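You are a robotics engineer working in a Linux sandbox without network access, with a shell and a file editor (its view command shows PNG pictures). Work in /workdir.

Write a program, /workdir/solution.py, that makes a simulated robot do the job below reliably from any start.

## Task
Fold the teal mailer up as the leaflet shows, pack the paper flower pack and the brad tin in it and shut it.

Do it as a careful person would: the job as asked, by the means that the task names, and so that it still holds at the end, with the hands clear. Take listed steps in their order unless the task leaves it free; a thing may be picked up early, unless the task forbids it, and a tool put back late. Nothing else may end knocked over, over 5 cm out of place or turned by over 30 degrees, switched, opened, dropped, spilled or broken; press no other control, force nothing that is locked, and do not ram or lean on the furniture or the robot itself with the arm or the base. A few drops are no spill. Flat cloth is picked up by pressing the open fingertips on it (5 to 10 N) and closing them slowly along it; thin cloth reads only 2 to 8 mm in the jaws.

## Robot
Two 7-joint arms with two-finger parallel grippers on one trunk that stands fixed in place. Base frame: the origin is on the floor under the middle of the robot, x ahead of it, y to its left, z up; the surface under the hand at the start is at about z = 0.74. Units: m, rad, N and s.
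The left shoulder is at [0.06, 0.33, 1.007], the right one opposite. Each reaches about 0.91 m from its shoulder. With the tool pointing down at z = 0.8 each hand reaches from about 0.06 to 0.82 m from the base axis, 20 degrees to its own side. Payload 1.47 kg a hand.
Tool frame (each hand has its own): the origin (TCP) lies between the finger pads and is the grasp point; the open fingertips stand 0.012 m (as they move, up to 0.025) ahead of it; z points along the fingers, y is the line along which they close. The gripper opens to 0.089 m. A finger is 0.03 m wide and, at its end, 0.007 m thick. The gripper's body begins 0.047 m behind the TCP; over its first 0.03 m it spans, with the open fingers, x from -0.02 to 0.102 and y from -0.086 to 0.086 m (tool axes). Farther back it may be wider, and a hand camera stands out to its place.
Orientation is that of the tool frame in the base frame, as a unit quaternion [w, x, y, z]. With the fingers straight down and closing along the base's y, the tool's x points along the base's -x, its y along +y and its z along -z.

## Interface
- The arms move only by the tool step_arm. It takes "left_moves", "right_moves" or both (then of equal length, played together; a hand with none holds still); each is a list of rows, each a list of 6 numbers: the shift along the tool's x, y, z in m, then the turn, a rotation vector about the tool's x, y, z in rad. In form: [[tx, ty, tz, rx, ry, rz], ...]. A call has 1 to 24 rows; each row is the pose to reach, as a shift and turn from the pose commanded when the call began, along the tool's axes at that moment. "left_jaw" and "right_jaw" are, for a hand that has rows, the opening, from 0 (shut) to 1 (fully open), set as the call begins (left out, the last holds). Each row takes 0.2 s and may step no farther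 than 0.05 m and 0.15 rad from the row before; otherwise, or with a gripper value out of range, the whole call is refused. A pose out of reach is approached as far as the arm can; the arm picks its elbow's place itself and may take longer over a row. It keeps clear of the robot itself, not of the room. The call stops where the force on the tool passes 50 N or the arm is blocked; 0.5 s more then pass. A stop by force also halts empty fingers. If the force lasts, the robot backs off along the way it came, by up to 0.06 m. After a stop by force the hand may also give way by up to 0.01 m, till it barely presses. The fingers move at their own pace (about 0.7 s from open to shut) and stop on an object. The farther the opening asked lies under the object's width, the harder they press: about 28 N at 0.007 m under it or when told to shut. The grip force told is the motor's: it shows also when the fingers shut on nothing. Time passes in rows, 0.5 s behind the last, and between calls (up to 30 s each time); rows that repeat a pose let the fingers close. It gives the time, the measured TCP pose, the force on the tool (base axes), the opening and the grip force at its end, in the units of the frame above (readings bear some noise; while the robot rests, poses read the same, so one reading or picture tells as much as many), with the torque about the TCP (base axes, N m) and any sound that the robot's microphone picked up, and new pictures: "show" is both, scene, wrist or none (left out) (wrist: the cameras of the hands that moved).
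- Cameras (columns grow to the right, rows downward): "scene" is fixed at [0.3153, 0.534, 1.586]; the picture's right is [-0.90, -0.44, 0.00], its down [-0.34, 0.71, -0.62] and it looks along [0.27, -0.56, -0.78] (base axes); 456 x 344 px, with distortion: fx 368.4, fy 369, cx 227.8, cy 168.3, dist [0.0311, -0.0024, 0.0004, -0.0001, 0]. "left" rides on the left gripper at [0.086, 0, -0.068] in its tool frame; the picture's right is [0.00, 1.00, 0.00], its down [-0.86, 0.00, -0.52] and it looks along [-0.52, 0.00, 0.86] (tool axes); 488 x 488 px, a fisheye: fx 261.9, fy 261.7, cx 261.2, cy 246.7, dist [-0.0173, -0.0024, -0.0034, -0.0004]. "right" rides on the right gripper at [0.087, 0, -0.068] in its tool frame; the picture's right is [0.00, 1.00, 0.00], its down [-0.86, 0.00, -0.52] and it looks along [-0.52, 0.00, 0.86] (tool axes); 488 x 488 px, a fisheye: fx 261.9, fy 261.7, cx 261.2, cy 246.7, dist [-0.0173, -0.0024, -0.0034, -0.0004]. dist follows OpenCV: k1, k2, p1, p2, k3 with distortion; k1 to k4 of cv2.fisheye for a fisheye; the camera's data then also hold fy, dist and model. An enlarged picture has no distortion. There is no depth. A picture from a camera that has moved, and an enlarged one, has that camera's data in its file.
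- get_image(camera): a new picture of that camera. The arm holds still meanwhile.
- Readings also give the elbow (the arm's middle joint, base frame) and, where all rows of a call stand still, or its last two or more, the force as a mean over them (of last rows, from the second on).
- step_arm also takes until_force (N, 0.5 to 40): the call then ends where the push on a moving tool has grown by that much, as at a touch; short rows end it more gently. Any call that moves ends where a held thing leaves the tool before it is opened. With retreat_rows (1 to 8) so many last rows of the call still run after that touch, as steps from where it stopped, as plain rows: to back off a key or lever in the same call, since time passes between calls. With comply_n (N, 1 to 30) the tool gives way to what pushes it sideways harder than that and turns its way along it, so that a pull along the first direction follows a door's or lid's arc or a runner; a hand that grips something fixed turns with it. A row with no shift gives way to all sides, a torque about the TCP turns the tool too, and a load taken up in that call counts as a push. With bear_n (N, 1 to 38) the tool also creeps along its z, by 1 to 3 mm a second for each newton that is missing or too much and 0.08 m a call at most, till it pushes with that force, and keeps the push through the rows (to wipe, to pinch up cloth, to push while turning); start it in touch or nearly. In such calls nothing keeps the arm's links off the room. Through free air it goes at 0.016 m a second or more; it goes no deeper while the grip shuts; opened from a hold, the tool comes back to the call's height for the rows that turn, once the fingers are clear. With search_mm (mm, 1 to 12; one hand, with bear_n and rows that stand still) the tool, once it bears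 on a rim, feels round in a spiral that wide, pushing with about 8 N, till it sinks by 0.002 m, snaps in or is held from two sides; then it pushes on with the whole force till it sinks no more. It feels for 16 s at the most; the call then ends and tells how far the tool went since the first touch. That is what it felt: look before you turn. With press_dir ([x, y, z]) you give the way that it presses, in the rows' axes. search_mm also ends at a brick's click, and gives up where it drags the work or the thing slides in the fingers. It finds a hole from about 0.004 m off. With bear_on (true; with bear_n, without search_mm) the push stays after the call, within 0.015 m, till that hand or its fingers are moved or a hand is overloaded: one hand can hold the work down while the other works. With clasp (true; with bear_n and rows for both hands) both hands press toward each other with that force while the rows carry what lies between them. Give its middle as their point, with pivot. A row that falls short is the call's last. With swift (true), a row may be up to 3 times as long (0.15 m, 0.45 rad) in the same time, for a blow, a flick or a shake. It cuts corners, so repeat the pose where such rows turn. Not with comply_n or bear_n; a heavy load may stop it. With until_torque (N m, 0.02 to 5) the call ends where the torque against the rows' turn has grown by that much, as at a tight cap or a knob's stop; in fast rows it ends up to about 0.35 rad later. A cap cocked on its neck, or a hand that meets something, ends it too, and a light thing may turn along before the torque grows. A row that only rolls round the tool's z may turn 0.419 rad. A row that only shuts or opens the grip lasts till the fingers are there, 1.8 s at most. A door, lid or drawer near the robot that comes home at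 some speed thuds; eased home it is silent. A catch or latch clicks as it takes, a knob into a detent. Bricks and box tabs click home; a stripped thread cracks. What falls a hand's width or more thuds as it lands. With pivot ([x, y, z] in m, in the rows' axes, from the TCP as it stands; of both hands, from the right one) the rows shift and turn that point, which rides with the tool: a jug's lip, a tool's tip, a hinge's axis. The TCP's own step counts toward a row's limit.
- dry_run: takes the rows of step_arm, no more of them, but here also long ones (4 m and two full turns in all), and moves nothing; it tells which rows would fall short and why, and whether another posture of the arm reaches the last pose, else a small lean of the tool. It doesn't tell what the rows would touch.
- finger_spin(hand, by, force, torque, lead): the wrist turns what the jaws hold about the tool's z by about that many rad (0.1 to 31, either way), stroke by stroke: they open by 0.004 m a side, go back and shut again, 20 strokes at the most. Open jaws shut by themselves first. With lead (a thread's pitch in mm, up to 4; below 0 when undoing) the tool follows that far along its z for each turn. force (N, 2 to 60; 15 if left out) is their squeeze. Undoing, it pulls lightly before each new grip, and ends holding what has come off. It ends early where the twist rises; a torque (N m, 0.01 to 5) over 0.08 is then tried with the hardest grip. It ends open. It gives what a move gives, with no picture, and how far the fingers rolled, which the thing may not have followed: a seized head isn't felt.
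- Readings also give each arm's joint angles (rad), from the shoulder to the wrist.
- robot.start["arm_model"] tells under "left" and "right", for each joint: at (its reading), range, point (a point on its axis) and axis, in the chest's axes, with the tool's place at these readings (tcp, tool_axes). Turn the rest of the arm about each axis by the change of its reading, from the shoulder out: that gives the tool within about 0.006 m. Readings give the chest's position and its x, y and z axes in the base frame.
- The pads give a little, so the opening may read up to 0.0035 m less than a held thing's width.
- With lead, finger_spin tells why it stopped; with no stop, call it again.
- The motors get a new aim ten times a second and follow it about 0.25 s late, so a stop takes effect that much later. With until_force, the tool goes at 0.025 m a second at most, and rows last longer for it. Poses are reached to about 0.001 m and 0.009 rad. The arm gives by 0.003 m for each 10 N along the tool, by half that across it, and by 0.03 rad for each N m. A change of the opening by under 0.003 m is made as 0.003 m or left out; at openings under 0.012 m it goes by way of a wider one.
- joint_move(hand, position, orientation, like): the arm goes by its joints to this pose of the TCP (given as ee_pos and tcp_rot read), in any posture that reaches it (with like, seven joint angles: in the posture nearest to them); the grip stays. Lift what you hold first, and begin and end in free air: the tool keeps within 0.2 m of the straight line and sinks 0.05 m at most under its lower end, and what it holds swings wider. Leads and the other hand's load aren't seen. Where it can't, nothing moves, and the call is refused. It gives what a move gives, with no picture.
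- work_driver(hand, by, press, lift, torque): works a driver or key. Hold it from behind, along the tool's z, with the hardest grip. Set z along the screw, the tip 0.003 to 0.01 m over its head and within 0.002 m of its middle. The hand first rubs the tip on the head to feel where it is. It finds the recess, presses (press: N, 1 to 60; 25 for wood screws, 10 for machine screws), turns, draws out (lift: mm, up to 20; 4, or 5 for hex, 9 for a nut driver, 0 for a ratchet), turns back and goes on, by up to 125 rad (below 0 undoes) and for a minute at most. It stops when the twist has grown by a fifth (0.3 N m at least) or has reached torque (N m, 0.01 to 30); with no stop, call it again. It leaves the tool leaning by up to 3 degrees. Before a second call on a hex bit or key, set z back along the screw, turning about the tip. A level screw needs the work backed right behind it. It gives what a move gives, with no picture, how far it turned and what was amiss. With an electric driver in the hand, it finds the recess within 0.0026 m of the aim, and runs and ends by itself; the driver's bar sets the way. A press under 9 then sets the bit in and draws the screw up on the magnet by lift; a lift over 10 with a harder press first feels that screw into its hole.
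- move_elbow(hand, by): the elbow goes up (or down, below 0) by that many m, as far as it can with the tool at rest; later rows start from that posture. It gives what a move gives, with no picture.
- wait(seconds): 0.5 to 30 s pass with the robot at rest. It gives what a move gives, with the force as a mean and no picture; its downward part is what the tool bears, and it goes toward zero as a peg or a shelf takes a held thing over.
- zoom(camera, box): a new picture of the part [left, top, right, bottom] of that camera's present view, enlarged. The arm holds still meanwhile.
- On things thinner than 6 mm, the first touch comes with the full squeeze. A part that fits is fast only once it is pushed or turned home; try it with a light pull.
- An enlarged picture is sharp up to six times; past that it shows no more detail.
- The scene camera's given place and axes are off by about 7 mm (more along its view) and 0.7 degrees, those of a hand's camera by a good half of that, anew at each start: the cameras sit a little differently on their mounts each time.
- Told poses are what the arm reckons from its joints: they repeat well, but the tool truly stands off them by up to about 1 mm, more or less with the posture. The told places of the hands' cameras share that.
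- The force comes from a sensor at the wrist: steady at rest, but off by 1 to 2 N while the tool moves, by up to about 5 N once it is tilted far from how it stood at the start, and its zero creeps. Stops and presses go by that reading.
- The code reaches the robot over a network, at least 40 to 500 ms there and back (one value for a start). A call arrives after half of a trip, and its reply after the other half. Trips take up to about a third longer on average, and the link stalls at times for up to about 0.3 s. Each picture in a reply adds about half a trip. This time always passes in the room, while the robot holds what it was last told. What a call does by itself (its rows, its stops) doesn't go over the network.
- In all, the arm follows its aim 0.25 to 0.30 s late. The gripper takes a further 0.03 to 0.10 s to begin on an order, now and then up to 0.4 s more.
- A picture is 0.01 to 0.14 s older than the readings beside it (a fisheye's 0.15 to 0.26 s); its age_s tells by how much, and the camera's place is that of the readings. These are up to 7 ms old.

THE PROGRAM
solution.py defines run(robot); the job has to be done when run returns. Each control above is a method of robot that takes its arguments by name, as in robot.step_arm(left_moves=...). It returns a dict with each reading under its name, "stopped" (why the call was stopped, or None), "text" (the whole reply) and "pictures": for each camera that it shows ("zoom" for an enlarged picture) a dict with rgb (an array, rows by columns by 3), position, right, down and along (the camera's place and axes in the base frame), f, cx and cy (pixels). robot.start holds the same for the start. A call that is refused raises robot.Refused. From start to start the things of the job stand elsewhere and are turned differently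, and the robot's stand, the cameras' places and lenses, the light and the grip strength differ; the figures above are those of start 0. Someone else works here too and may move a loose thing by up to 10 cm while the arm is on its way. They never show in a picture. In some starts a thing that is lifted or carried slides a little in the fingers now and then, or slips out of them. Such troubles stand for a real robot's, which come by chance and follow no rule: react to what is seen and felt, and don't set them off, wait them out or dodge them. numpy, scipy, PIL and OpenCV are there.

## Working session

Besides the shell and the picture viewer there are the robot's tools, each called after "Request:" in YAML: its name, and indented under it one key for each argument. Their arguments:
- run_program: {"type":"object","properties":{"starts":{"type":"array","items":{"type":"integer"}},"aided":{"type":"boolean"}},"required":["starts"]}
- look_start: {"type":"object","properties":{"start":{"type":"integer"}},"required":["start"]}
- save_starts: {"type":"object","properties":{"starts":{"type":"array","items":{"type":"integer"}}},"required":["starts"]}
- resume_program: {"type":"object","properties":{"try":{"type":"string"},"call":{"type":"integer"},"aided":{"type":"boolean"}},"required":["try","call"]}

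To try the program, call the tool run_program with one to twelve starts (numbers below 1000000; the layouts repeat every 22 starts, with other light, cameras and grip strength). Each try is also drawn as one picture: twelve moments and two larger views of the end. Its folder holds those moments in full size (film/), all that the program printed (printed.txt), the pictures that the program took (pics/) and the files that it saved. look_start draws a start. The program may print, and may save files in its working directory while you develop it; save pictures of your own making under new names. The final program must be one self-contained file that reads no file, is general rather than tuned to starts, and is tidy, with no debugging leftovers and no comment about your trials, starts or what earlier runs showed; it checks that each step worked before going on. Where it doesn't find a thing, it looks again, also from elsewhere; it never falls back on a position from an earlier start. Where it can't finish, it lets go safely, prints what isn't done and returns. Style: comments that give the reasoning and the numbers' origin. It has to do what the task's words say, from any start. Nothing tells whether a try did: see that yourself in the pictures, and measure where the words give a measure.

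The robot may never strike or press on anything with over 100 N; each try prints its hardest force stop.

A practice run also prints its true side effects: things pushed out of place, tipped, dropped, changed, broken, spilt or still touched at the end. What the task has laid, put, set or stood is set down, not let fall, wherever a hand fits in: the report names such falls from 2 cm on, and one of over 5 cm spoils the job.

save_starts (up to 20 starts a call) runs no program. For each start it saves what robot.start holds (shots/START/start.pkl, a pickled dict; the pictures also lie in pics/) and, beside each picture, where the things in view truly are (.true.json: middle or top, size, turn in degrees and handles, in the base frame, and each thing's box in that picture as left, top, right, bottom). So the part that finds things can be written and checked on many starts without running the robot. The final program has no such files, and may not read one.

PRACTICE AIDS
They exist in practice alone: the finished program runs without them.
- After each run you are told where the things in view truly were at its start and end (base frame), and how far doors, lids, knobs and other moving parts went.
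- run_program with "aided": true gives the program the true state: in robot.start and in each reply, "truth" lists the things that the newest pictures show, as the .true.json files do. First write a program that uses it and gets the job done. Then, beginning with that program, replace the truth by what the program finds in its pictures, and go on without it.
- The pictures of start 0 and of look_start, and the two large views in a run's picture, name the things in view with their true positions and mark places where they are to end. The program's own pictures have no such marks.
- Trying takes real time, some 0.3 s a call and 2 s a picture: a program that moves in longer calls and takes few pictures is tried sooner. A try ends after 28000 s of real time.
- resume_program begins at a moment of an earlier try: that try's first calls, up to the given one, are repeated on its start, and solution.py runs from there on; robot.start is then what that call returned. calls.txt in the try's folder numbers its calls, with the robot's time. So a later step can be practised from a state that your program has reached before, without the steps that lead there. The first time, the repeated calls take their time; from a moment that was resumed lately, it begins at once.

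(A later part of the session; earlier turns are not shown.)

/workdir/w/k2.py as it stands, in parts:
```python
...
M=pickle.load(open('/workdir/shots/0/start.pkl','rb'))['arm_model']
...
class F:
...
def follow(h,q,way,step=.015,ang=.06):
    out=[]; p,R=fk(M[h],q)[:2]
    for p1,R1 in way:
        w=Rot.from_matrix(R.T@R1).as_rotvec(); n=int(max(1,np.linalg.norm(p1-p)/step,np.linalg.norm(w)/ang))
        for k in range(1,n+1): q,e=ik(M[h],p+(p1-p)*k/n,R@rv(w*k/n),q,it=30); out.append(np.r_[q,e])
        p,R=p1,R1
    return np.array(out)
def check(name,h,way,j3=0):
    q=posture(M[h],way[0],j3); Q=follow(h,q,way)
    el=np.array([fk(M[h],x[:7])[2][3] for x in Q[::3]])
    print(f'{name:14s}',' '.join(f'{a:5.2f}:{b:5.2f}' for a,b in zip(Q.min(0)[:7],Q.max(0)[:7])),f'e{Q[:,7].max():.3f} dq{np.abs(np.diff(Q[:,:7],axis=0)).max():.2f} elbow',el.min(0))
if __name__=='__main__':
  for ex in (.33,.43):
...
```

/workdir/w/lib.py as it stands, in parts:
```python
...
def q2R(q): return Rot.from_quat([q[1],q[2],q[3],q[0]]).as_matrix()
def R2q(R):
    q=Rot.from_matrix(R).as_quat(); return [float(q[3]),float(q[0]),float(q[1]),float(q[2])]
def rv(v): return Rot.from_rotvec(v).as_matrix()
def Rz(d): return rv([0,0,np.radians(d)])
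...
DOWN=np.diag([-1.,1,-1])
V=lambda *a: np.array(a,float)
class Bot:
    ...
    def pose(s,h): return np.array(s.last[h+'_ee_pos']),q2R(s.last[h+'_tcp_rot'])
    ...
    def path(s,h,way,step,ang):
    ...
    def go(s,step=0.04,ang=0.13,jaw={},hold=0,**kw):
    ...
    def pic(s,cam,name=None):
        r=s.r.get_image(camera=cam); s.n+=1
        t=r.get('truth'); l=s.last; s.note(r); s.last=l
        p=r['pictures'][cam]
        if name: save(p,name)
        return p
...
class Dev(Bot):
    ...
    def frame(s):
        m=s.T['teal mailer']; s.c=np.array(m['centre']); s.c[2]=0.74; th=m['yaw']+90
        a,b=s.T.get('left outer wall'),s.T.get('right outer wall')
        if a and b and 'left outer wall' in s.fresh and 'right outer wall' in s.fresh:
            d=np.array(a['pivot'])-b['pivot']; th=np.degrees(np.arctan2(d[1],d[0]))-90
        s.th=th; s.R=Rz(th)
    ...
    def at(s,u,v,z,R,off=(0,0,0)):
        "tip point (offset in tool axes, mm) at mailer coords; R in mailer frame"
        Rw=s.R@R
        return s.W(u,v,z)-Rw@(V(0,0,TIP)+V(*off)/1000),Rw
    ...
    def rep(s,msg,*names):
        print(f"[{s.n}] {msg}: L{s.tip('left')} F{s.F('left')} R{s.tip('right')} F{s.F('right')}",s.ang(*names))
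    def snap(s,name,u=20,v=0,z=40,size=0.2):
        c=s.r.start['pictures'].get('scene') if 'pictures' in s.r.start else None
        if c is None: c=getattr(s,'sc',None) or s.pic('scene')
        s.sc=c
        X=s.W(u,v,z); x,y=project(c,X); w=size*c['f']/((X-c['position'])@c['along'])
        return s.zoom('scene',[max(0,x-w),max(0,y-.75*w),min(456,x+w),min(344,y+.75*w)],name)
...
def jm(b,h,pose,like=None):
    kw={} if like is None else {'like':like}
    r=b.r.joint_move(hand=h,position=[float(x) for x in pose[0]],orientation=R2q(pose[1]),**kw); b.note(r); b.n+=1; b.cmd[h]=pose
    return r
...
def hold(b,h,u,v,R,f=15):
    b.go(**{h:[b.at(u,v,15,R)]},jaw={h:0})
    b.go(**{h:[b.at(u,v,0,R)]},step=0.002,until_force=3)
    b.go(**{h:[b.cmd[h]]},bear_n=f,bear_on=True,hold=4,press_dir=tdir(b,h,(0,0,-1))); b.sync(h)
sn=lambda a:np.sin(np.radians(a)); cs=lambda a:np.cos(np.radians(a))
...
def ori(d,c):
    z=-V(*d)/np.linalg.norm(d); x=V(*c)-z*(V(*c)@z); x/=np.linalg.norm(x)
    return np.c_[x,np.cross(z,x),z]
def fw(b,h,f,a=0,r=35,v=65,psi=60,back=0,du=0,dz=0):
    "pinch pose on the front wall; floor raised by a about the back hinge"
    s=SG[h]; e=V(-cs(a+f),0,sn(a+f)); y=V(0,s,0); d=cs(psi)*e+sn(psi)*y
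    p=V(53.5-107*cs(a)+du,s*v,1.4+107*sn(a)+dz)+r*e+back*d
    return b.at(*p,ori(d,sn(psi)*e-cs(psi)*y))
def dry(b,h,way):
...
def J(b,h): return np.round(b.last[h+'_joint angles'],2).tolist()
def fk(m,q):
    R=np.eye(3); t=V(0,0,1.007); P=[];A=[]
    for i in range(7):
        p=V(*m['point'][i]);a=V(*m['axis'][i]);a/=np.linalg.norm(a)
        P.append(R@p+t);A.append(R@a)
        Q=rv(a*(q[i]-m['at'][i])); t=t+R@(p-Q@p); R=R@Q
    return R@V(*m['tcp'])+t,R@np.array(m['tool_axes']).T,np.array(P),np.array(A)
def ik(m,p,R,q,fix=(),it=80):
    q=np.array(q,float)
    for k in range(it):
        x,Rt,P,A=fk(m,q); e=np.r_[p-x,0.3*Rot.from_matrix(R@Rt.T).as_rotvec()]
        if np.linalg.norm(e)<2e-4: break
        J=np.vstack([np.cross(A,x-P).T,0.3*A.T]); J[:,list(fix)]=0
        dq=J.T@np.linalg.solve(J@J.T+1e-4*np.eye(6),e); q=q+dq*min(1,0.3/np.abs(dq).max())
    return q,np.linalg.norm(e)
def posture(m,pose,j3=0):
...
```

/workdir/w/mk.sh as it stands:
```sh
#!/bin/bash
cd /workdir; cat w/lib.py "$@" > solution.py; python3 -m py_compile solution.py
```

```bash
cd /workdir; cat >> w/k2.py <<'E'
def family(h,pose,n=40,seed=0):
    rng=np.random.default_rng(seed); rg=np.array(M[h]['range']); out=[]
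    for k in range(n*4):
        q,e=ik(M[h],*pose,rng.uniform(rg[:,0]*.6,rg[:,1]*.8),it=60); q=(q+np.pi)%(2*np.pi)-np.pi
        if e<1e-3 and (q>rg[:,0]).all() and (q<rg[:,1]).all() and fk(M[h],q)[2][3][2]>.95 and all(np.abs(q-o).max()>.25 for o in out): out.append(q)
        if len(out)>=n: break
    return out
def score(h,Q):
    rg=np.array(M[h]['range']); q=Q[:,:7]
    return min((q-rg[:,0]).min(),(rg[:,1]-q).min()+.1,.4)-30*Q[:,7].max()-2*max(0,np.abs(np.diff(q,axis=0)).max()-.15)
def search(name,h,way,n=24,top=2):
    res=[]
    for q in family(h,way[0],n):
        Q=follow(h,q,way,.03,.1); res.append((score(h,Q),q,Q))
    res.sort(key=lambda r:-r[0])
    for s,q,Q in res[:top]:
        el=np.array([fk(M[h],x[:7])[2][3] for x in Q[::3]])
        print(f'{name:12s} {s:5.2f}',q,' '.join(f'{a:5.2f}:{b:5.2f}' for a,b in zip(Q.min(0)[:7],Q.max(0)[:7])),f'e{Q[:,7].max():.3f} dq{np.abs(np.diff(Q[:,:7],axis=0)).max():.2f} elb',el.min(0))
E
python - <<'E'
import re
s=open('/workdir/w/k2.py').read()
i=s.index("if __name__"); j=s.index("def family")
open('/workdir/w/k2.py','w').write(s[:i]+s[j:])
E
cat > w/k3.py <<'E'
from k2 import *
h='right'
for x0 in (.385,.44):
  for y in (0,.08):
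    b=F(x0,y)
    way=[fw(b,h,35,du=-40,dz=60),fw(b,h,35,du=-40),fw(b,h,35)]+[fw(b,h,35-10*a/140,a) for a in range(0,141,10)]
    search(f'T {x0} {y}',h,way)
for psi in (45,60):
  for x0 in (.41,.45):
    b=F(x0,0)
    way=[fw(b,h,90,psi=psi,back=50),fw(b,h,90,psi=psi)]+[fw(b,h,90-60*a/140,a,psi=psi) for a in range(0,141,10)]
    search(f'T90 {x0} {psi}',h,way)
E
cd w; time python k3.py
```

```text
T 0.385 0    -1.91 [-2.68  1.54 -0.3   3.13 -2.28  0.7  -2.3 ] -3.07:-2.68  1.54: 3.77 -0.30: 0.13  1.26: 3.13 -2.28:-1.60  0.68: 2.15 -2.39: 0.06 e0.000 dq0.30 elb [-0.21 -0.45  0.71]
T 0.385 0    -2.04 [ 0.5  -1.56  2.87  3.12 -2.28  0.67 -2.26]  0.12: 0.50 -3.77:-1.56  2.87: 3.36  1.26: 3.12 -2.28:-1.64  0.64: 2.18 -2.36: 0.06 e0.000 dq0.29 elb [-0.2  -0.46  0.71]
T 0.385 0.08 -0.15 [ 2.86 -1.44 -2.3   2.98 -0.41 -1.54 -2.36]  2.06: 2.90 -1.57:-1.00 -2.50:-1.69  1.32: 2.98 -0.63: 0.24 -1.54: 1.27 -2.36:-0.65 e0.000 dq0.28 elb [ 0.23 -0.52  1.  ]
T 0.385 0.08 -0.22 [-0.19  1.34  0.8   2.97 -0.41 -1.59 -2.23] -1.08:-0.13  0.93: 1.55  0.61: 1.42  1.33: 2.97 -0.63: 0.10 -1.59: 1.26 -2.24:-0.57 e0.000 dq0.29 elb [ 0.23 -0.54  0.99]
T 0.44 0     -0.11 [ 2.24 -1.19 -2.49  3.06 -0.83 -0.99 -2.25]  1.78: 2.72 -1.63:-1.08 -2.67:-1.70  0.89: 3.06 -0.96: 0.05 -1.00: 1.59 -2.33:-0.55 e0.000 dq0.30 elb [ 0.17 -0.59  0.97]
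T 0.44 0     -0.19 [ 1.87 -1.46 -2.34  3.13 -0.46 -0.74 -2.75]  1.79: 2.80 -1.62:-0.91 -2.57:-1.64  0.88: 3.13 -0.61: 0.36 -0.74: 1.63 -2.86:-0.68 e0.000 dq0.30 elb [ 0.17 -0.6   0.96]
T 0.44 0.08  -0.03 [-0.39  1.23  0.83  2.91 -0.47 -1.32 -2.15] -1.01:-0.26  1.00: 1.62  0.65: 1.40  0.83: 2.91 -0.66: 0.14 -1.33: 1.50 -2.20:-0.55 e0.000 dq0.32 elb [ 0.24 -0.53  0.97]
T 0.44 0.08  -0.09 [ 2.83 -1.16 -2.36  2.9  -0.49 -1.36 -2.06]  2.12: 2.89 -1.66:-0.94 -2.53:-1.73  0.83: 2.90 -0.68: 0.04 -1.38: 1.50 -2.11:-0.52 e0.000 dq0.32 elb [ 0.25 -0.53  0.96]
T90 0.41 45  -0.64 [-1.54  1.42  1.38  2.74 -1.25  0.65 -0.62] -1.54:-0.26  1.38: 1.68  1.23: 1.53  0.64: 2.74 -1.46:-0.04  0.50: 1.91 -0.62:-0.45 e0.019 dq0.39 elb [ 0.12 -0.62  0.97]
T90 0.41 45  -0.65 [-1.48  1.04  1.41  2.8  -0.82  0.34 -0.9 ] -1.48:-0.25  0.94: 1.66  1.18: 1.46  0.65: 2.80 -0.89:-0.01  0.09: 1.90 -0.90:-0.49 e0.019 dq0.39 elb [ 0.13 -0.58  0.97]
T90 0.45 45  -2.36 [ 0.19  0.01  0.07  2.61  1.29  0.79 -2.39] -0.07: 0.25  0.01: 1.71  0.02: 1.09  0.27: 2.61  0.09: 1.46  0.70: 2.07 -2.50:-0.50 e0.058 dq0.62 elb [ 0.11 -0.32  0.95]
T90 0.45 45  -2.37 [-1.44  1.44  1.4   2.62 -1.2   0.68 -0.66] -1.44:-0.07  1.42: 1.72  1.19: 1.53  0.28: 2.62 -1.36: 0.01  0.54: 2.07 -0.66:-0.48 e0.057 dq0.65 elb [ 0.15 -0.61  0.96]
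T90 0.41 60   0.32 [-1.53 -1.47  1.64  2.76  2.14  2.38 -2.51] -2.67:-1.40 -1.49:-1.30  1.57: 2.11  1.06: 2.76  1.92: 2.30  2.21: 2.49 -2.51:-0.91 e0.000 dq0.18 elb [ 0.08 -0.21  1.03]
T90 0.41 60   0.30 [ 1.56  0.97 -1.49  2.72  1.83  1.95 -2.69]  0.40: 1.64  0.92: 1.39 -1.49:-0.83  1.04: 2.72  1.63: 2.01  1.86: 2.30 -2.69:-0.96 e0.000 dq0.18 elb [ 0.1  -0.23  1.05]
T90 0.45 60  -0.08 [-1.53  1.47  1.2   2.64 -0.91  0.48 -1.11] -1.53:-0.28  1.44: 1.74  1.10: 1.44  0.58: 2.64 -1.01:-0.05  0.29: 1.75 -1.11:-0.44 e0.000 dq0.39 elb [ 0.12 -0.62  0.97]
T90 0.45 60  -0.09 [-1.48  1.29  1.22  2.67 -0.6   0.36 -1.33] -1.48:-0.27  1.29: 1.70  1.11: 1.38  0.58: 2.67 -0.64: 0.09  0.17: 1.75 -1.33:-0.48 e0.000 dq0.39 elb [ 0.14 -0.61  0.98]
real	0m8.120s
user	0m7.800s
sys	0m0.143s
```

```bash
cd /workdir; python - <<'E'
s=open('w/lib.py').read()
s=s.replace("def fw(b,h,f,a=0,r=35,v=65,psi=60,back=0,du=0,dz=0):","def fw(b,h,f,a=0,r=35,v=65,psi=60,back=0,du=0,dz=0,cam=1):").replace("ori(d,sn(psi)*e-cs(psi)*y))","ori(d,cam*(sn(psi)*e-cs(psi)*y)))")
s+='''
def vise(b,h,f=90,**k): return fw(b,h,f,**{**dict(v=45,psi=20,cam=-1),**k})
def tl(s,tau,cam=(-1,0,0),az=0):
    "tool tilted outward by tau; az>0 swings the body toward the robot"
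    return ori((-sn(tau)*sn(az),s*sn(tau)*cs(az),cs(tau)),cam)
'''
open('w/lib.py','w').write(s)
E
cat > w/k3.py <<'E'
from k2 import *
h='left'
for ex in (.33,.43):
  for y in (-.1,0):
   for psi in (0,20):
    b=F(ex+.055,y)
    way=[vise(b,h,35,du=-30,dz=60,psi=psi),vise(b,h,35,du=-30,psi=psi),vise(b,h,35,psi=psi)]+[vise(b,h,f,psi=psi) for f in range(35,101,10)]
    check(f'fork {ex} {y} {psi}',h,way); check(f'  j3 .7',h,way,-.7)
h='right'
for psi in (60,70):
  for x0 in (.41,.44,.47):
   for th in (0,-15):
    b=F(x0,0,th)
    way=[fw(b,h,90,psi=psi,back=50),fw(b,h,90,psi=psi)]+[fw(b,h,90-60*a/140,a,psi=psi) for a in range(0,141,10)]
    check(f'T90 {x0} {psi} {th}',h,way)
b=F(.47)
for cam in (-1,1):
  check('ear',h,[b.at(u,v,25,tl(-1,50,(cam,0,0))) for u,v in ((75,-160),(75,-120),(30,-120),(15,-60))])
check('ear up',h,[b.at(u,v,25,tl(-1,50,(0,0,1))) for u,v in ((75,-160),(75,-120),(30,-120),(15,-60))])
check('roll',h,[b.at(0,v,z,tl(-1,t)) for v,z,t in ((-260,50,62),(-200,50,62),(-130,110,50),(-60,80,25),(-85,25,0))])
E
cd w; time python k3.py
```

```text
fork 0.33 -0.1 0  0.78: 1.50  0.18: 0.37 -0.08: 0.14  2.17: 2.44 -1.45: 0.04  0.47: 1.02 -3.82:-2.03 e0.000 dq0.20 elbow [0.07 0.18 1.26]
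  j3 .7         1.19: 2.18  0.22: 0.47 -0.72:-0.27  2.16: 2.45 -1.28: 0.23  0.41: 0.89 -3.96:-2.10 e0.000 dq0.21 elbow [0.01 0.17 1.25]
fork 0.33 -0.1 20 -0.30: 1.39  0.02: 0.47 -0.34: 1.10  2.43: 2.67 -2.11:-0.30 -0.06: 0.87 -3.71:-1.63 e0.000 dq0.78 elbow [0.07 0.21 1.27]
  j3 .7         1.08: 2.08  0.03: 0.58 -0.78:-0.50  1.91: 2.67 -2.30:-1.85 -0.77: 0.79 -1.85:-1.52 e0.000 dq0.15 elbow [0.03 0.18 1.24]
fork 0.33 0 0   1.11: 1.46 -0.09: 0.18 -0.33: 0.00  2.45: 2.78 -1.61: 0.16  0.37: 0.98 -4.06:-1.89 e0.000 dq0.27 elbow [0.06 0.23 1.29]
  j3 .7         1.77: 2.17 -0.12: 0.24 -1.07:-0.70  2.44: 2.77 -1.55: 0.35  0.38: 1.05 -4.20:-1.90 e0.000 dq0.29 elbow [0.04 0.22 1.28]
fork 0.33 0 20 -0.08: 1.32 -0.29: 0.48 -0.27: 0.75  2.10: 2.99 -3.10:-1.96 -0.55: 0.91 -1.82:-0.91 e0.000 dq0.61 elbow [0.05 0.26 1.26]
  j3 .7        -0.27: 2.09 -0.38: 0.60 -1.05: 1.04  2.11: 3.02 -3.51:-2.00 -0.57: 0.98 -1.92:-0.41 e0.000 dq1.04 elbow [0.06 0.25 1.25]
fork 0.43 -0.1 0  0.47: 1.23  0.23: 0.51 -0.05: 0.34  1.88: 2.37 -1.66:-0.14  0.45: 0.88 -3.84:-2.08 e0.000 dq0.21 elbow [0.1  0.17 1.25]
  j3 .7         0.78: 1.89  0.29: 0.54 -0.70:-0.00  1.88: 2.38 -1.50: 0.08  0.34: 0.84 -3.99:-2.09 e0.000 dq0.22 elbow [0.04 0.14 1.24]
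fork 0.43 -0.1 20  0.88: 1.21  0.12: 0.89 -0.71: 0.02  1.50: 2.54 -2.36:-2.01 -1.06: 0.77 -1.96:-1.62 e0.000 dq0.28 elbow [0.1  0.14 1.18]
  j3 .7         0.63: 1.77  0.16: 0.79 -0.70:-0.07  1.44: 2.53 -2.72:-2.17 -0.86: 0.60 -1.74:-1.23 e0.000 dq0.16 elbow [0.07 0.16 1.2 ]
fork 0.43 0 0   0.49: 1.10 -0.01: 0.31 -0.14: 0.14  2.16: 2.68 -1.90: 0.01  0.30: 0.86 -4.10:-1.92 e0.000 dq0.30 elbow [0.08 0.22 1.28]
  j3 .7         0.88: 1.79 -0.01: 0.34 -0.80:-0.26  2.15: 2.68 -1.86: 0.19  0.22: 0.82 -4.22:-1.86 e0.000 dq0.33 elbow [0.07 0.19 1.27]
fork 0.43 0 20  0.01: 0.92 -0.11: 0.70 -0.07: 0.57  1.70: 2.81 -3.19:-2.43 -0.74: 0.82 -1.68:-0.99 e0.000 dq0.23 elbow [0.07 0.25 1.22]
  j3 .7        -0.28: 1.63 -0.15: 0.93 -0.71: 1.11  1.75: 2.82 -3.88:-2.41 -0.83: 0.75 -1.77:-0.20 e0.000 dq0.60 elbow [0.09 0.22 1.19]
T90 0.41 60 0  -0.01: 0.16  0.09: 1.23  0.00: 0.08  1.05: 2.71  1.09: 1.63  0.99: 1.87 -2.82:-0.94 e0.000 dq0.20 elbow [ 0.14 -0.33  1.06]
T90 0.41 60 -15 -0.02: 0.34 -0.09: 0.93 -0.11: 0.07  1.60: 2.93  1.27: 2.12  0.91: 1.74 -2.92:-1.16 e0.000 dq0.21 elbow [ 0.09 -0.34  1.14]
T90 0.44 60 0  -0.02: 0.14  0.16: 1.41  0.00: 0.07  0.72: 2.61  1.08: 1.59  0.99: 1.92 -2.78:-0.79 e0.000 dq0.28 elbow [ 0.16 -0.33  1.  ]
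T90 0.44 60 -15 -0.04: 0.30 -0.01: 1.01 -0.08: 0.07  1.45: 2.84  1.27: 2.06  0.90: 1.74 -2.89:-1.09 e0.000 dq0.21 elbow [ 0.11 -0.35  1.12]
T90 0.47 60 0  -0.20: 0.13  0.23: 1.55  0.00: 0.70  0.61: 2.51  0.55: 1.55  1.00: 1.92 -2.74:-0.62 e0.018 dq0.62 elbow [ 0.18 -0.35  0.97]
T90 0.47 60 -15 -0.06: 0.28  0.06: 1.11 -0.06: 0.06  1.27: 2.74  1.26: 2.00  0.89: 1.75 -2.85:-1.01 e0.000 dq0.20 elbow [ 0.13 -0.35  1.09]
T90 0.41 70 0  -0.04: 0.04  0.26: 1.08  0.00: 0.08  1.35: 2.65  1.22: 1.62  1.18: 1.72 -2.96:-1.05 e0.000 dq0.18 elbow [ 0.19 -0.34  1.1 ]
T90 0.41 70 -15 -0.07: 0.17  0.10: 0.84 -0.03: 0.10  1.80: 2.91  1.40: 2.08  1.14: 1.62 -3.09:-1.25 e0.000 dq0.19 elbow [ 0.15 -0.35  1.16]
T90 0.44 70 0  -0.04: 0.03  0.32: 1.18  0.00: 0.08  1.16: 2.55  1.22: 1.59  1.18: 1.75 -2.91:-0.97 e0.000 dq0.17 elbow [ 0.2  -0.34  1.07]
T90 0.44 70 -15 -0.08: 0.16  0.17: 0.91 -0.02: 0.09  1.67: 2.82  1.40: 2.03  1.13: 1.62 -3.04:-1.18 e0.000 dq0.18 elbow [ 0.17 -0.35  1.15]
T90 0.47 70 0  -0.04: 0.03  0.38: 1.32  0.00: 0.07  0.91: 2.46  1.22: 1.56  1.18: 1.79 -2.86:-0.86 e0.000 dq0.20 elbow [ 0.22 -0.34  1.03]
T90 0.47 70 -15 -0.09: 0.15  0.23: 0.98 -0.01: 0.08  1.53: 2.73  1.40: 1.99  1.12: 1.62 -3.00:-1.12 e0.000 dq0.18 elbow [ 0.18 -0.35  1.13]
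ear            -0.00: 0.14  0.42: 0.52  0.00: 0.13  2.07: 2.25  1.15: 1.37  0.80: 0.99  2.20: 2.28 e0.000 dq0.08 elbow [ 0.23 -0.33  1.24]
ear            -0.00: 0.14  0.42: 0.52  0.00: 0.13  2.07: 2.25  1.15: 1.37  0.80: 0.99 -0.94:-0.86 e0.000 dq0.08 elbow [ 0.23 -0.33  1.24]
ear up         -0.00: 0.14  0.42: 0.52  0.00: 0.13  2.07: 2.25  1.15: 1.37  0.80: 0.99 -2.51:-2.44 e0.000 dq0.08 elbow [ 0.23 -0.33  1.24]
roll           -0.35: 0.44  0.11: 0.45  0.00: 0.28  2.21: 2.37 -0.05: 1.17  0.55: 1.29  2.03: 3.72 e0.000 dq0.13 elbow [ 0.14 -0.39  1.25]
real	0m2.217s
user	0m2.041s
sys	0m0.147s
```

```bash
cd /workdir; cat > w/k3.py <<'E'
from k2 import *
h='left'
for ex in (.33,.43):
    b=F(ex+.055,-.05); k=dict(psi=0,cam=1,v=55)
    way=[vise(b,h,35,du=-30,dz=60,**k),vise(b,h,35,du=-30,**k),vise(b,h,35,**k)]+[vise(b,h,f,**k) for f in range(35,101,10)]+[vise(F(.455),h,**k)]
    for j3 in (.5,0,-.5): check(f'fork {ex} {j3}',h,way,j3)
b=F(.495)
for j3 in (.6,0,-.6,-1.2):
  check(f'vise {j3}',h,[vise(b,h,back=80),vise(b,h),vise(b,h,psi=35)],j3)
h='right'
for j3 in (.6,0,-.6,-1.0,-1.4):
  check(f'roll {j3}',h,[b.at(0,v,z,tl(-1,t)) for v,z,t in ((-260,50,62),(-200,50,62),(-130,110,50),(-60,80,25),(-85,25,0),(-85,120,0))],j3)
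E
cd w; time python k3.py
```

```text
fork 0.33 0.5   0.36: 0.99  0.03: 0.28  0.31: 0.50  2.35: 2.64 -1.59:-0.02  0.42: 1.08 -0.82: 1.21 e0.000 dq0.23 elbow [0.07 0.21 1.28]
fork 0.33 0     0.86: 1.48  0.02: 0.25 -0.18: 0.00  2.34: 2.64 -1.54: 0.13  0.40: 0.99 -0.94: 1.20 e0.000 dq0.25 elbow [0.07 0.21 1.28]
fork 0.33 -0.5  1.25: 1.98  0.03: 0.29 -0.65:-0.49  2.34: 2.64 -1.48: 0.25  0.37: 0.98 -1.04: 1.18 e0.000 dq0.26 elbow [0.04 0.2  1.27]
fork 0.43 0.5  -0.04: 0.68  0.10: 0.47  0.41: 0.71  2.05: 2.56 -1.84:-0.27  0.45: 1.00 -0.70: 1.13 e0.000 dq0.22 elbow [0.1  0.22 1.26]
fork 0.43 0     0.45: 1.16  0.09: 0.38 -0.09: 0.23  2.06: 2.56 -1.80:-0.04  0.36: 0.86 -0.85: 1.16 e0.000 dq0.25 elbow [0.09 0.2  1.27]
fork 0.43 -0.5  0.75: 1.64  0.10: 0.37 -0.56:-0.06  2.06: 2.56 -1.75: 0.11  0.29: 0.80 -0.96: 1.18 e0.000 dq0.28 elbow [0.08 0.18 1.26]
vise 0.6       -0.39:-0.05  0.00: 0.35  0.60: 0.88  2.38: 2.42  0.42: 0.92  0.36: 0.66  1.15: 1.73 e0.000 dq0.15 elbow [0.11 0.31 1.27]
vise 0          0.32: 0.51  0.00: 0.23  0.00: 0.16  2.36: 2.38  0.52: 1.19  0.46: 0.66  0.99: 1.65 e0.000 dq0.15 elbow [0.11 0.27 1.28]
vise -0.6       0.90: 1.09  0.00: 0.26 -0.60:-0.44  2.34: 2.38  0.52: 1.30  0.55: 0.67  0.93: 1.65 e0.000 dq0.13 elbow [0.11 0.24 1.28]
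vise -1.2       1.30: 1.68  0.00: 0.39 -1.20:-0.87  2.31: 2.38  0.52: 1.41  0.66: 0.81  0.90: 1.65 e0.000 dq0.18 elbow [0.11 0.2  1.27]
roll 0.6       -0.89: 0.14  0.21: 0.59  0.38: 0.82  2.05: 2.30 -0.23: 0.98  0.54: 1.08  2.21: 3.82 e0.000 dq0.14 elbow [ 0.16 -0.47  1.23]
roll 0         -0.33: 0.50  0.18: 0.50  0.00: 0.22  2.05: 2.29 -0.01: 1.15  0.59: 1.30  2.07: 3.66 e0.000 dq0.12 elbow [ 0.15 -0.39  1.24]
roll -0.6       0.21: 1.20  0.20: 0.60 -0.72:-0.49  2.05: 2.28  0.21: 1.33  0.67: 1.55  1.97: 3.50 e0.000 dq0.10 elbow [ 0.13 -0.32  1.22]
roll -1.0       0.54: 1.73  0.49: 0.92 -1.47:-0.98  1.99: 2.26  0.89: 1.52  1.06: 1.83  1.92: 3.05 e0.000 dq0.09 elbow [ 0.08 -0.25  1.17]
roll -1.4       0.77: 1.69  1.27: 1.68 -1.89:-1.38  1.94: 2.27  1.45: 1.90  1.74: 2.36  1.95: 2.84 e0.000 dq0.07 elbow [ 0.08 -0.17  0.98]
real	0m1.082s
user	0m1.186s
sys	0m0.066s
```

```bash
cd /workdir
cat >> w/lib.py <<'E'
import os
def models(b):
    return b.r.start.get('arm_model') or pickle.load(open('/workdir/shots/0/start.pkl','rb'))['arm_model']
def jp(b,h,pose,j3=0):
    q=posture(b.M[h],pose,j3); r=jm(b,h,pose,[float(x) for x in q])
    if np.abs(np.array(J(b,h))-q).max()>.3: print('  posture',np.round(q,2).tolist(),J(b,h))
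def shift(b,pose,u=0,v=0,z=0): return pose[0]+b.R@V(u,v,z)/1000,pose[1]
def tsh(pose,x=0,y=0,z=0): return pose[0]+pose[1]@V(x,y,z)/1000,pose[1]
def jaw(b,h,g,hold=3): return b.go(**{h:[b.cmd[h]]},jaw={h:g/88.8},hold=hold)
def setframe(b,x,y=0,th=0): b.c=V(x,y,.74); b.th=th; b.R=Rz(th)
E
python - <<'E'
import pickle,json
M=pickle.load(open('/workdir/shots/13/start.pkl','rb'))['arm_model']
open('/workdir/w/model.py','w').write('MODEL='+json.dumps(M)+'\n')
E
cat > w/e5.py <<'E'
def run(robot):
    b=Dev(robot); b.M=MODEL; b.pic('scene'); b.frame(); print(b.c.tolist(),b.th)
    b.go(left=[b.at(0,185,150,DOWN)],right=[b.at(0,-185,150,DOWN)],jaw={'left':50/88.8,'right':0})
    K=dict(psi=0,cam=1,v=55)
    RP=tl(-1,15,(1,0,0))
    jp(b,'right',b.at(15,-45,100,RP)); hold(b,'right',15,-45,RP,22)
    n=V(sn(45),0,cs(45))
    F0=lambda k,du=0,dz=0,r=26: shift(b,fw(b,'left',45,r=r,**K),n[0]*k+du,0,n[2]*k+dz)
    jp(b,'left',F0(-30,-15,90))
    b.go(left=[F0(-30,-15)],step=.02); b.go(left=[F0(-28),F0(0),F0(0,r=35)],step=.006); b.rep('fork','front wall')
    jaw(b,'left',0); b.rep('shut','front wall')
    b.go(left=[fw(b,'left',f,**K) for f in np.linspace(45,90,7)]); b.rep('up','front wall')
    b.go(right=[b.at(15,-45,30,RP),b.at(-20,-150,120,RP)],jaw={'right':40/88.8}); b.rep('free','front wall')
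    setframe(b,.455); b.go(left=[fw(b,'left',90,**K)],step=.01); b.rep('dragged','front wall')
    P=dict(psi=65,v=65)
    jp(b,'right',fw(b,'right',90,back=80,dz=60,**P)); b.go(right=[fw(b,'right',90,back=60,**P),fw(b,'right',90,**P)],step=.015); jaw(b,'right',0); b.rep('both','front wall')
    jaw(b,'left',30); b.go(left=[fw(b,'left',90,back=100,**K)])
    RL=tl(1,15,(0,1,0))
    jaw(b,'left',0,0); jp(b,'left',b.at(248,35,90,RL)); hold(b,'left',248,35,RL,12); b.rep('pin')
    T=lambda a: fw(b,'right',90-58*a/140,a,**P)
    for a0,a1 in ((0,40),(40,100),(100,130),(130,138),(138,143)):
        r=b.go(right=[T(a) for a in np.linspace(a0,a1,11)[1:]],step=.015); b.pic('right'); b.rep(a1,'front wall','back wall','lid','right back ear'); print(J(b,'right'))
        if r['stopped']: return
    b.snap('a',80,0,50)
    b.go(right=[T(a) for a in np.linspace(143,80,10)[1:]],step=.02); b.rep(80,'front wall','back wall','lid')
    b.go(left=[b.at(248,35,15,RL),b.at(248,200,60,RL),b.at(100,260,150,RL)]); b.rep('unpinned','front wall','back wall','lid')
    b.go(right=[T(a) for a in np.linspace(80,0,12)[1:]],step=.02)
    setframe(b,.495); b.go(right=[T(0)],step=.01); b.pic('left'); b.snap('b',20,0,60); b.rep('down')
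E
sh w/mk.sh w/model.py w/e5.py; cat w/mk.sh
```

```text
#!/bin/bash
cd /workdir; cat w/lib.py "$@" > solution.py; python3 -m py_compile solution.py
```

Request:
resume_program:
  try: "012_start13"
  call: 15
  aided: true

```text
start 13: the program crashed; ended at 22 s after 0 calls; force stops 0; side effects: none; picture: runs/017_start13/film.png
truly, at the start (base frame, m): teal mailer middle [0.536, -0.007, 0.741], turned -84.0 degrees; paper flower pack middle [0.558, 0.322, 0.749], turned 82.0 degrees; teal mailer inside top [0.54, -0.007, 0.743], turned -84.0 degrees; brad tin middle [0.56, -0.358, 0.749], turned 81.0 degrees; teal mailer left inner wall middle [0.516, 0.178, 0.741], turned to 0.0 degrees (shut 90.0, open 0.0); teal mailer left wall top middle [0.519, 0.145, 0.741], turned to 0.0 degrees (shut 90.0, open 0.0); teal mailer right inner wall middle [0.556, -0.192, 0.741], turned to 0.0 degrees (shut 90.0, open 0.0); teal mailer right wall top middle [0.552, -0.159, 0.741], turned to 0.0 degrees (shut 90.0, open 0.0); teal mailer left outer wall middle [0.523, 0.111, 0.741], turned to -0.0 degrees (shut 90.0, open 0.0); teal mailer right front ear middle [0.465, -0.124, 0.741], turned to -0.0 degrees (shut 90.0, open 0.0); teal mailer left front ear middle [0.442, 0.092, 0.741], turned to -0.0 degrees (shut 90.0, open 0.0); teal mailer right outer wall middle [0.549, -0.125, 0.741], turned to -0.0 degrees (shut 90.0, open 0.0); teal mailer left back ear middle [0.606, 0.11, 0.741], turned to 0.0 degrees (shut 90.0, open 0.0); teal mailer right back ear middle [0.63, -0.106, 0.741], turned to 0.0 degrees (shut 90.0, open 0.0); teal mailer front wall middle [0.453, -0.016, 0.741], turned to 0.0 degrees (shut 90.0, open 0.0); teal mailer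 left lid wing middle [0.691, 0.11, 0.741], turned to 0.0 degrees (shut 90.0, open 0.0)
truly, at the end (base frame, m): teal mailer middle [0.446, -0.017, 0.742], turned -84.0 degrees; paper flower pack middle [0.558, 0.322, 0.749], turned 82.0 degrees; teal mailer inside top [0.45, -0.016, 0.743], turned -84.0 degrees; brad tin middle [0.56, -0.358, 0.749], turned 81.0 degrees; teal mailer right inner wall middle [0.466, -0.202, 0.742], turned to 0.0 degrees (shut 90.0, open 0.0); teal mailer left inner wall middle [0.427, 0.168, 0.742], turned to 0.0 degrees (shut 90.0, open 0.0); teal mailer right wall top middle [0.462, -0.169, 0.741], turned to 0.0 degrees (shut 90.0, open 0.0); teal mailer left wall top middle [0.43, 0.135, 0.742], turned to -0.0 degrees (shut 90.0, open 0.0); teal mailer right back ear middle [0.54, -0.116, 0.742], turned to 0.0 degrees (shut 90.0, open 0.0); teal mailer left back ear middle [0.517, 0.1, 0.742], turned to 0.0 degrees (shut 90.0, open 0.0); teal mailer right outer wall middle [0.459, -0.135, 0.742], turned to -0.0 degrees (shut 90.0, open 0.0); teal mailer left outer wall middle [0.434, 0.102, 0.742], turned to 0.0 degrees (shut 90.0, open 0.0); teal mailer right lid wing middle [0.623, -0.098, 0.742], turned to 0.0 degrees (shut 90.0, open 0.0); teal mailer left lid wing middle [0.602, 0.1, 0.742], turned to 0.0 degrees (shut 90.0, open 0.0); teal mailer right front ear middle [0.376, -0.133, 0.742], turned to 0.0 degrees (shut 90.0, open 0.0); teal mailer left front ear middle [0.353, 0.082, 0.741], turned to 0.0 degrees (shut 90.0, open 0.0)
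truly, parts that move: teal mailer left inner wall turns from 90 (shut) to 0 (open) degrees: 0 at the start, 0 to 0 on the way, 0 at the end; teal mailer left wall top turns from 90 (shut) to 0 (open) degrees: 0 at the start, 0 to 0 on the way, -0 at the end; teal mailer right inner wall turns from 90 (shut) to 0 (open) degrees: 0 at the start, 0 to 0 on the way, 0 at the end; teal mailer right wall top turns from 90 (shut) to 0 (open) degrees: 0 at the start, 0 to 0 on the way, 0 at the end; teal mailer left outer wall turns from 90 (shut) to 0 (open) degrees: -0 at the start, -0 to -0 on the way, 0 at the end; teal mailer right front ear turns from 90 (shut) to 0 (open) degrees: -0 at the start, -0 to -0 on the way, 0 at the end; teal mailer left front ear turns from 90 (shut) to 0 (open) degrees: -0 at the start, -0 to -0 on the way, 0 at the end; teal mailer right outer wall turns from 90 (shut) to 0 (open) degrees: -0 at the start, -0 to -0 on the way, -0 at the end
      ~~~~~~~~~~~~~~^^^^^^^^^^^^^^^
  File "<frozen runpy>", line 294, in run_path
  File "<frozen runpy>", line 98, in _run_module_code
  File "<frozen runpy>", line 88, in _run_code
  File "solution.py", line 188, in <module>
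    MODEL={"left": {"at": [1.5502, -0.49655, -1.17653, 2.16316, -0.48712, 1.22487, -2.54155], "range": [[-3.05433, 3.05433], [-2.02458, 2.05949], [-3.05433, 3.05433], [-0.05236, 3.15905], [-3.05433, 3.05433], [-1.65806, 3.10669], [-3.05433, 3.05433]], "point": [[0.06, 0.33, 0.0], [0.06, 0.33, 0.0], [0.0571, 0.4696, 0.2576], [0.1059, 0.4528, 0.2672], [0.4117, 0.288, 0.2156], [0.4117, 0.288, 0.2156], [0.4745, 0.2452, 0.1186]], "axis": [[0.0, 0.0, -1.0], [0.9998, 0.0206, 0.0], [0.0098, -0.4763, -0.8792], [0.3674, 0.8195, -0.4399], [-0.7771, 0.5303, 0.339], [0.5639, 0.8259, 0.0006], [-0.0004, -0.0004, 1.0]], "slides": [false, false, false, false, false, false, false], "tcp": [0.4746, 0.2453, -0.0312], "tool_axes": [[-1.0, -0.001, -0.0004], [-0.001, 1.0, 0.0004], [0.0004, 0.0004, -1.0]]}, "right": {"at": [1.36834, -0.43197, -1.06989, 2.18114, -0.40335, 1.2055, -2.65203], "range": [[-3.05433, 3.05433], [-2.02458, 2.05949], [-3.05433, 3.05433], [-0.05236, 3.15905], [-3.05433, 3.05433], [-1.65806, 3.10669], [-3.05433, 3.05433]], "point": [[0.06, -0.33, 0.0], [0.06, -0.33, 0.0], [0.0353, -0.4501, 0.2661], [0.085, -0.437, 0.2766], [0.4041, -0.301, 0.2214], [0.4041, -0.301, 0.2214], [0.4712, -0.2651, 0.1245]], "axis": [[0.0, 0.0, 1.0], [-0.9796, 0.2011, 0.0], [-0.0842, -0.4101, 0.9082], [-0.3101, 0.8769, 0.3672], [0.8242, 0.4405, -0.3559], [-0.4712, 0.882, 0.0004], [0.001, 0.001, -1.0]], "slides": [false, false, false, false, false, false, false], "tcp": [0.4714, -0.2649, -0.0253], "tool_axes": [[-1.0, -0.001, -0.001], [-0.001, 1.0, 0.001], [0.001, 0.001, -1.0]]}}
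                                                                                                                                                                                                                                                                                                                                                                                                                                                                                                                                                                                                                                               ^^^^^
NameError: name 'false' is not defined. Did you mean: 'False'?
```

```bash
cd /workdir; python - <<'E'
import pickle
M=pickle.load(open('/workdir/shots/13/start.pkl','rb'))['arm_model']
open('/workdir/w/model.py','w').write('MODEL='+repr(M)+'\n')
E
cat > w/fake.py <<'E'
"kinematic stand-in: python w/fake.py [x y th] runs solution.py, warns on joint limits / reach / row sizes"
import sys,io,contextlib; sys.path.insert(0,'/workdir/w')
from lib import *
class Fake:
    class Refused(Exception): pass
    def __init__(s,x=.446,y=-.016,th=6,n=13):
        s.st=pickle.load(open(f'/workdir/shots/{n}/start.pkl','rb')); s.M=s.st['arm_model']; s.t=0; s.n=0
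        s.q={h:np.array(s.M[h]['at']) for h in s.M}; s.cmd={h:fk(s.M[h],s.q[h])[:2] for h in s.M}; s.g={h:.0888 for h in s.M}
        s.truth=[dict(name='teal mailer',centre=[x,y,.742],yaw=th-90,tilt=0)]
        s.start={**s.st,**s.read()}; s.log=[]
    def read(s):
        r=dict(stopped=None,text='',time=s.t,truth=s.truth,pictures={**s.st['pictures'],'zoom':s.st['pictures']['scene']})
        for h in s.M:
            p,R=s.cmd[h]; r.update({h+'_ee_pos':list(p),h+'_tcp_rot':R2q(R),h+'_wrist_force':[0,0,0],h+'_torque':[0,0,0],h+'_finger_gap':s.g[h],h+'_grasp_force':0,h+'_joint angles':list(s.q[h])})
        return r
    def warn(s,m):
        import inspect
        ln=[f.lineno for f in inspect.stack() if f.filename.endswith('solution.py')][::-1]
        s.log.append(f'call {s.n} line {ln[:3]}: {m}')
    def step_arm(s,**k):
        s.n+=1
        for h in s.M:
            rows=k.get(h+'_moves')
            if rows is None: continue
            assert 1<=len(rows)<=24
            if h+'_jaw' in k: assert 0<=k[h+'_jaw']<=1; s.g[h]=k[h+'_jaw']*.0888
            p0,R0=s.cmd[h]; rg=np.array(s.M[h]['range']); bad=None
            for r in rows:
                p,R=p0+R0@V(*r[:3]),R0@rv(r[3:]); pp,Rp=s.cmd[h]; w=Rot.from_matrix(Rp.T@R).as_rotvec()
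                assert np.linalg.norm(p-pp)<=.05 and (np.linalg.norm(w)<=.15 or np.linalg.norm(w[:2])<1e-3),'row too long'
                for f in (.5,1):
                    q,e=ik(s.M[h],pp+(p-pp)*f,Rp@rv(w*f),s.q[h],it=30); dq=np.abs(q-s.q[h]).max(); s.q[h]=q
                    m=min((q-rg[:,0]).min(),(rg[:,1]-q).min())
                    if e>1e-3 or m<.08 or dq>.35: bad=f'{h} e{e:.3f} dq{dq:.2f} q{np.round(q,2).tolist()}'
                s.cmd[h]=p,R
            if bad: s.warn(bad)
            n=len(rows)
        s.t+=n*.2+.8; return s.read()
    def joint_move(s,hand,position,orientation,like=None):
        s.n+=1; p,R=V(*position),q2R(orientation); q,e=ik(s.M[hand],p,R,like or s.q[hand]); rg=np.array(s.M[hand]['range'])
        if e>1e-3 or min((q-rg[:,0]).min(),(rg[:,1]-q).min())<.05: s.warn(f'joint_move {hand} e{e:.3f} {np.round(q,2).tolist()}')
        s.q[hand]=q; s.cmd[hand]=p,R; s.t+=4; return s.read()
    def get_image(s,**k): s.n+=1; s.t+=.5; return s.read()
    zoom=wait=dry_run=get_image
if __name__=='__main__':
    import os,importlib.util
    f=Fake(*map(float,sys.argv[1:])); os.makedirs('/tmp/fk',exist_ok=True); os.chdir('/tmp/fk')
    sp=importlib.util.spec_from_file_location('solution','/workdir/solution.py'); m=importlib.util.module_from_spec(sp); sp.loader.exec_module(m)
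    with contextlib.redirect_stdout(io.StringIO()): m.run(f)
    print('\n'.join(f.log)); print('fake ok: calls',f.n,'time',round(f.t))
E
sh w/mk.sh w/model.py w/e5.py; python w/fake.py
```

```text
fake ok: calls 40 time 78
```

Request:
resume_program:
  try: "012_start13"
  call: 15
  aided: true

```text
start 13: the program ran to its end; ended at 99 s after 41 calls; force stops 0; side effects: mailer front is still touched; mailer right front ear is still touched; picture: runs/018_start13/film.png
truly, at the start (base frame, m): teal mailer middle [0.536, -0.007, 0.741], turned -84.0 degrees; paper flower pack middle [0.558, 0.322, 0.749], turned 82.0 degrees; teal mailer inside top [0.54, -0.007, 0.743], turned -84.0 degrees; brad tin middle [0.56, -0.358, 0.749], turned 81.0 degrees; teal mailer left inner wall middle [0.516, 0.178, 0.741], turned to 0.0 degrees (shut 90.0, open 0.0); teal mailer left wall top middle [0.519, 0.145, 0.741], turned to 0.0 degrees (shut 90.0, open 0.0); teal mailer right inner wall middle [0.556, -0.192, 0.741], turned to 0.0 degrees (shut 90.0, open 0.0); teal mailer right wall top middle [0.552, -0.159, 0.741], turned to 0.0 degrees (shut 90.0, open 0.0); teal mailer left outer wall middle [0.523, 0.111, 0.741], turned to -0.0 degrees (shut 90.0, open 0.0); teal mailer right front ear middle [0.465, -0.124, 0.741], turned to -0.0 degrees (shut 90.0, open 0.0); teal mailer left front ear middle [0.442, 0.092, 0.741], turned to -0.0 degrees (shut 90.0, open 0.0); teal mailer right outer wall middle [0.549, -0.125, 0.741], turned to -0.0 degrees (shut 90.0, open 0.0); teal mailer left back ear middle [0.606, 0.11, 0.741], turned to 0.0 degrees (shut 90.0, open 0.0); teal mailer right back ear middle [0.63, -0.106, 0.741], turned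 to 0.0 degrees (shut 90.0, open 0.0); teal mailer front wall middle [0.453, -0.016, 0.741], turned to 0.0 degrees (shut 90.0, open 0.0); teal mailer left lid wing middle [0.691, 0.11, 0.741], turned to 0.0 degrees (shut 90.0, open 0.0)
truly, at the end (base frame, m): teal mailer middle [0.495, 0.004, 0.742], turned -90.0 degrees; paper flower pack middle [0.558, 0.322, 0.749], turned 82.0 degrees; teal mailer inside top [0.499, 0.004, 0.743], turned -90.0 degrees; teal mailer right front ear middle [0.442, -0.105, 0.771], turned to 0.1 degrees (shut 90.0, open 0.0); teal mailer right outer wall middle [0.495, -0.115, 0.742], turned to 0.1 degrees (shut 90.0, open 0.0); teal mailer front wall middle [0.441, 0.003, 0.773], turned to 89.4 degrees (shut 90.0, open 0.0); teal mailer right inner wall middle [0.496, -0.182, 0.742], turned to 0.0 degrees (shut 90.0, open 0.0); teal mailer right back ear middle [0.56, -0.104, 0.768], turned to 0.0 degrees (shut 90.0, open 0.0); teal mailer back wall middle [0.56, 0.004, 0.77], turned to 67.1 degrees (shut 90.0, open 0.0); teal mailer right lid wing middle [0.593, -0.095, 0.846], turned to 0.0 degrees (shut 90.0, open 0.0); teal mailer left lid wing middle [0.592, 0.104, 0.846], turned to 0.2 degrees (shut 90.0, open 0.0); teal mailer lid middle [0.593, 0.004, 0.845], turned to 0.1 degrees (shut 90.0, open 0.0); teal mailer left inner wall middle [0.494, 0.19, 0.743], turned to 0.0 degrees (shut 90.0, open 0.0); teal mailer left front ear middle [0.441, 0.112, 0.771], turned to 0.0 degrees (shut 90.0, open 0.0); teal mailer left wall top middle [0.494, 0.157, 0.742], turned to -0.0 degrees (shut 90.0, open 0.0); teal mailer left back ear middle [0.559, 0.112, 0.768], turned to 0.1 degrees (shut 90.0, open 0.0)
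truly, parts that move: teal mailer left inner wall turns from 90 (shut) to 0 (open) degrees: 0 at the start, 0 to 0 on the way, 0 at the end; teal mailer left wall top turns from 90 (shut) to 0 (open) degrees: 0 at the start, 0 to 0 on the way, -0 at the end; teal mailer right inner wall turns from 90 (shut) to 0 (open) degrees: 0 at the start, 0 to 0 on the way, 0 at the end; teal mailer right wall top turns from 90 (shut) to 0 (open) degrees: 0 at the start, 0 to 0 on the way, -0 at the end; teal mailer left outer wall turns from 90 (shut) to 0 (open) degrees: -0 at the start, -1.7 to 0.1 on the way, -0.7 at the end; teal mailer right front ear turns from 90 (shut) to 0 (open) degrees: -0 at the start, -0 to 0.4 on the way, 0.1 at the end; teal mailer left front ear turns from 90 (shut) to 0 (open) degrees: -0 at the start, -0 to -0 on the way, 0 at the end; teal mailer right outer wall turns from 90 (shut) to 0 (open) degrees: -0 at the start, -1.7 to 0.2 on the way, 0.1 at the end
ght joints allow a turn about the tool's z of: [3.142, -2.967]"]
[12] free: L[-48.3  51.1  45.8] F[ 1.7 -0.9 11.2] R[ -21.6 -149.3  106.4] F[ 0.3  0.1 -0.1] FW=84 | M [9.5 4.  2. ] -0 t0
   off left 11.3 ["left joints allow a turn about the tool's z of: [2.269, -4.014]"]
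[13] dragged: L[-50.5  49.1  45.8] F[-1.8 -3.2 13.2] R[ -14.5 -167.9  106.5] F[ 0.4 -0.1 -0.1] FW=88 | M [4. 3. 1.] 0 t0
[16] both: L[-50.5  49.8  45.9] F[-0.5 -3.5 12. ] R[-51.6 -64.9  36.5] F[ 2.6  1.3 -0.3] FW=89 | M [3. 2. 2.] -1 t0
   off left 11.4 ["left joints allow a turn about the tool's z of: [2.269, -4.014]"]
   stopped: stopped in row 7 (left hand): the force on the tool changed by as much as was asked; the commanded pose now lies on the row's line, as far along as the tool got
[23] pin: L[249.2  34.5   5.8] F[-4.1  1.5 11.6] R[-52.8 -64.8  37.2] F[1.9 0.6 0.7] FW=89 | M [1. 3. 2.] 0 t0
[25] 40: L[251.8  35.2   5.8] F[ 1.   1.  10.4] R[-18.5 -66.1 102.3] F[-6.2 -1.9  1.6] FW=84 BW=16 L=14 RBE=0 | M [13.  2. 43.] 0 t30
[0.26, 0.34, -0.18, 2.28, 1.31, 1.33, -2.16]
[27] 100: L[252.1  35.3   5.8] F[ 1.3  0.9 11.3] R[100.8 -65.5 127.3] F[-1.3 -0.9  2.4] FW=52 BW=96 L=1 RBE=0 | M [64.  3. 55.] 0 t97
[0.13, 0.82, -0.15, 1.55, 1.23, 1.73, -1.38]
   off right 4.2 ["right joints allow a turn about the tool's z of: [4.014, -2.094]"]
[29] 130: L[252.1  35.3   5.8] F[ 1.1  1.  11.6] R[155.7 -65.3  95.9] F[ 1.8 -1.3  4.3] FW=39 BW=127 L=0 RBE=0 | M [90.  3. 45.] 0 t127
[0.04, 1.21, -0.08, 1.02, 1.28, 1.87, -0.96]
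   off right 4.2 ["right joints allow a turn about the tool's z of: [3.84, -2.269]"]
[31] 138: L[252.   35.3   5.8] F[ 0.9  1.2 11.8] R[168.5 -65.4  82.6] F[ 0.8 -1.7  4.4] FW=35 BW=135 L=0 RBE=-0 | M [96.  3. 39.] 0 t136
[0.02, 1.35, -0.05, 0.82, 1.3, 1.91, -0.82]
   off right 7.2 ["right joints allow a turn about the tool's z of: [3.665, -2.269]"]
[33] 143: L[252.1  35.3   5.8] F[ 1.   1.2 11.5] R[175.  -65.3  76.7] F[ 1.4 -2.   7.7] FW=34 BW=138 L=3 RBE=-1 | M [99.  3. 39.] 0 t141
[0.0, 1.46, -0.03, 0.66, 1.31, 1.93, -0.72]
[36] 80: L[251.8  35.1   5.8] F[ 0.6  1.  11.7] R[ 59.9 -64.9 131.3] F[ 0.6  0.5 -0.5] FW=59 BW=78 L=-0 | M [46.  3. 55.] 0 t78
   off left 10.4 ["left joints allow a turn about the tool's z of: [4.538, -1.571]"]
[37] unpinned: L[ 99.4 260.4 139.6] F[0.6 0.1 0.1] R[ 60.4 -64.7 131.7] F[ 0.1 -0.2 -0.2] FW=58 BW=79 L=0 | M [45.  3. 55.] 0 t79
[41] down: L[ 59.3 260.4 139.6] F[ 0.5  0.2 -0.1] R[-53.4 -65.1  37.2] F[-0.6  0.4  0.6] BW=67 FW=89 | M [0. 4. 2.] 0 t0
```

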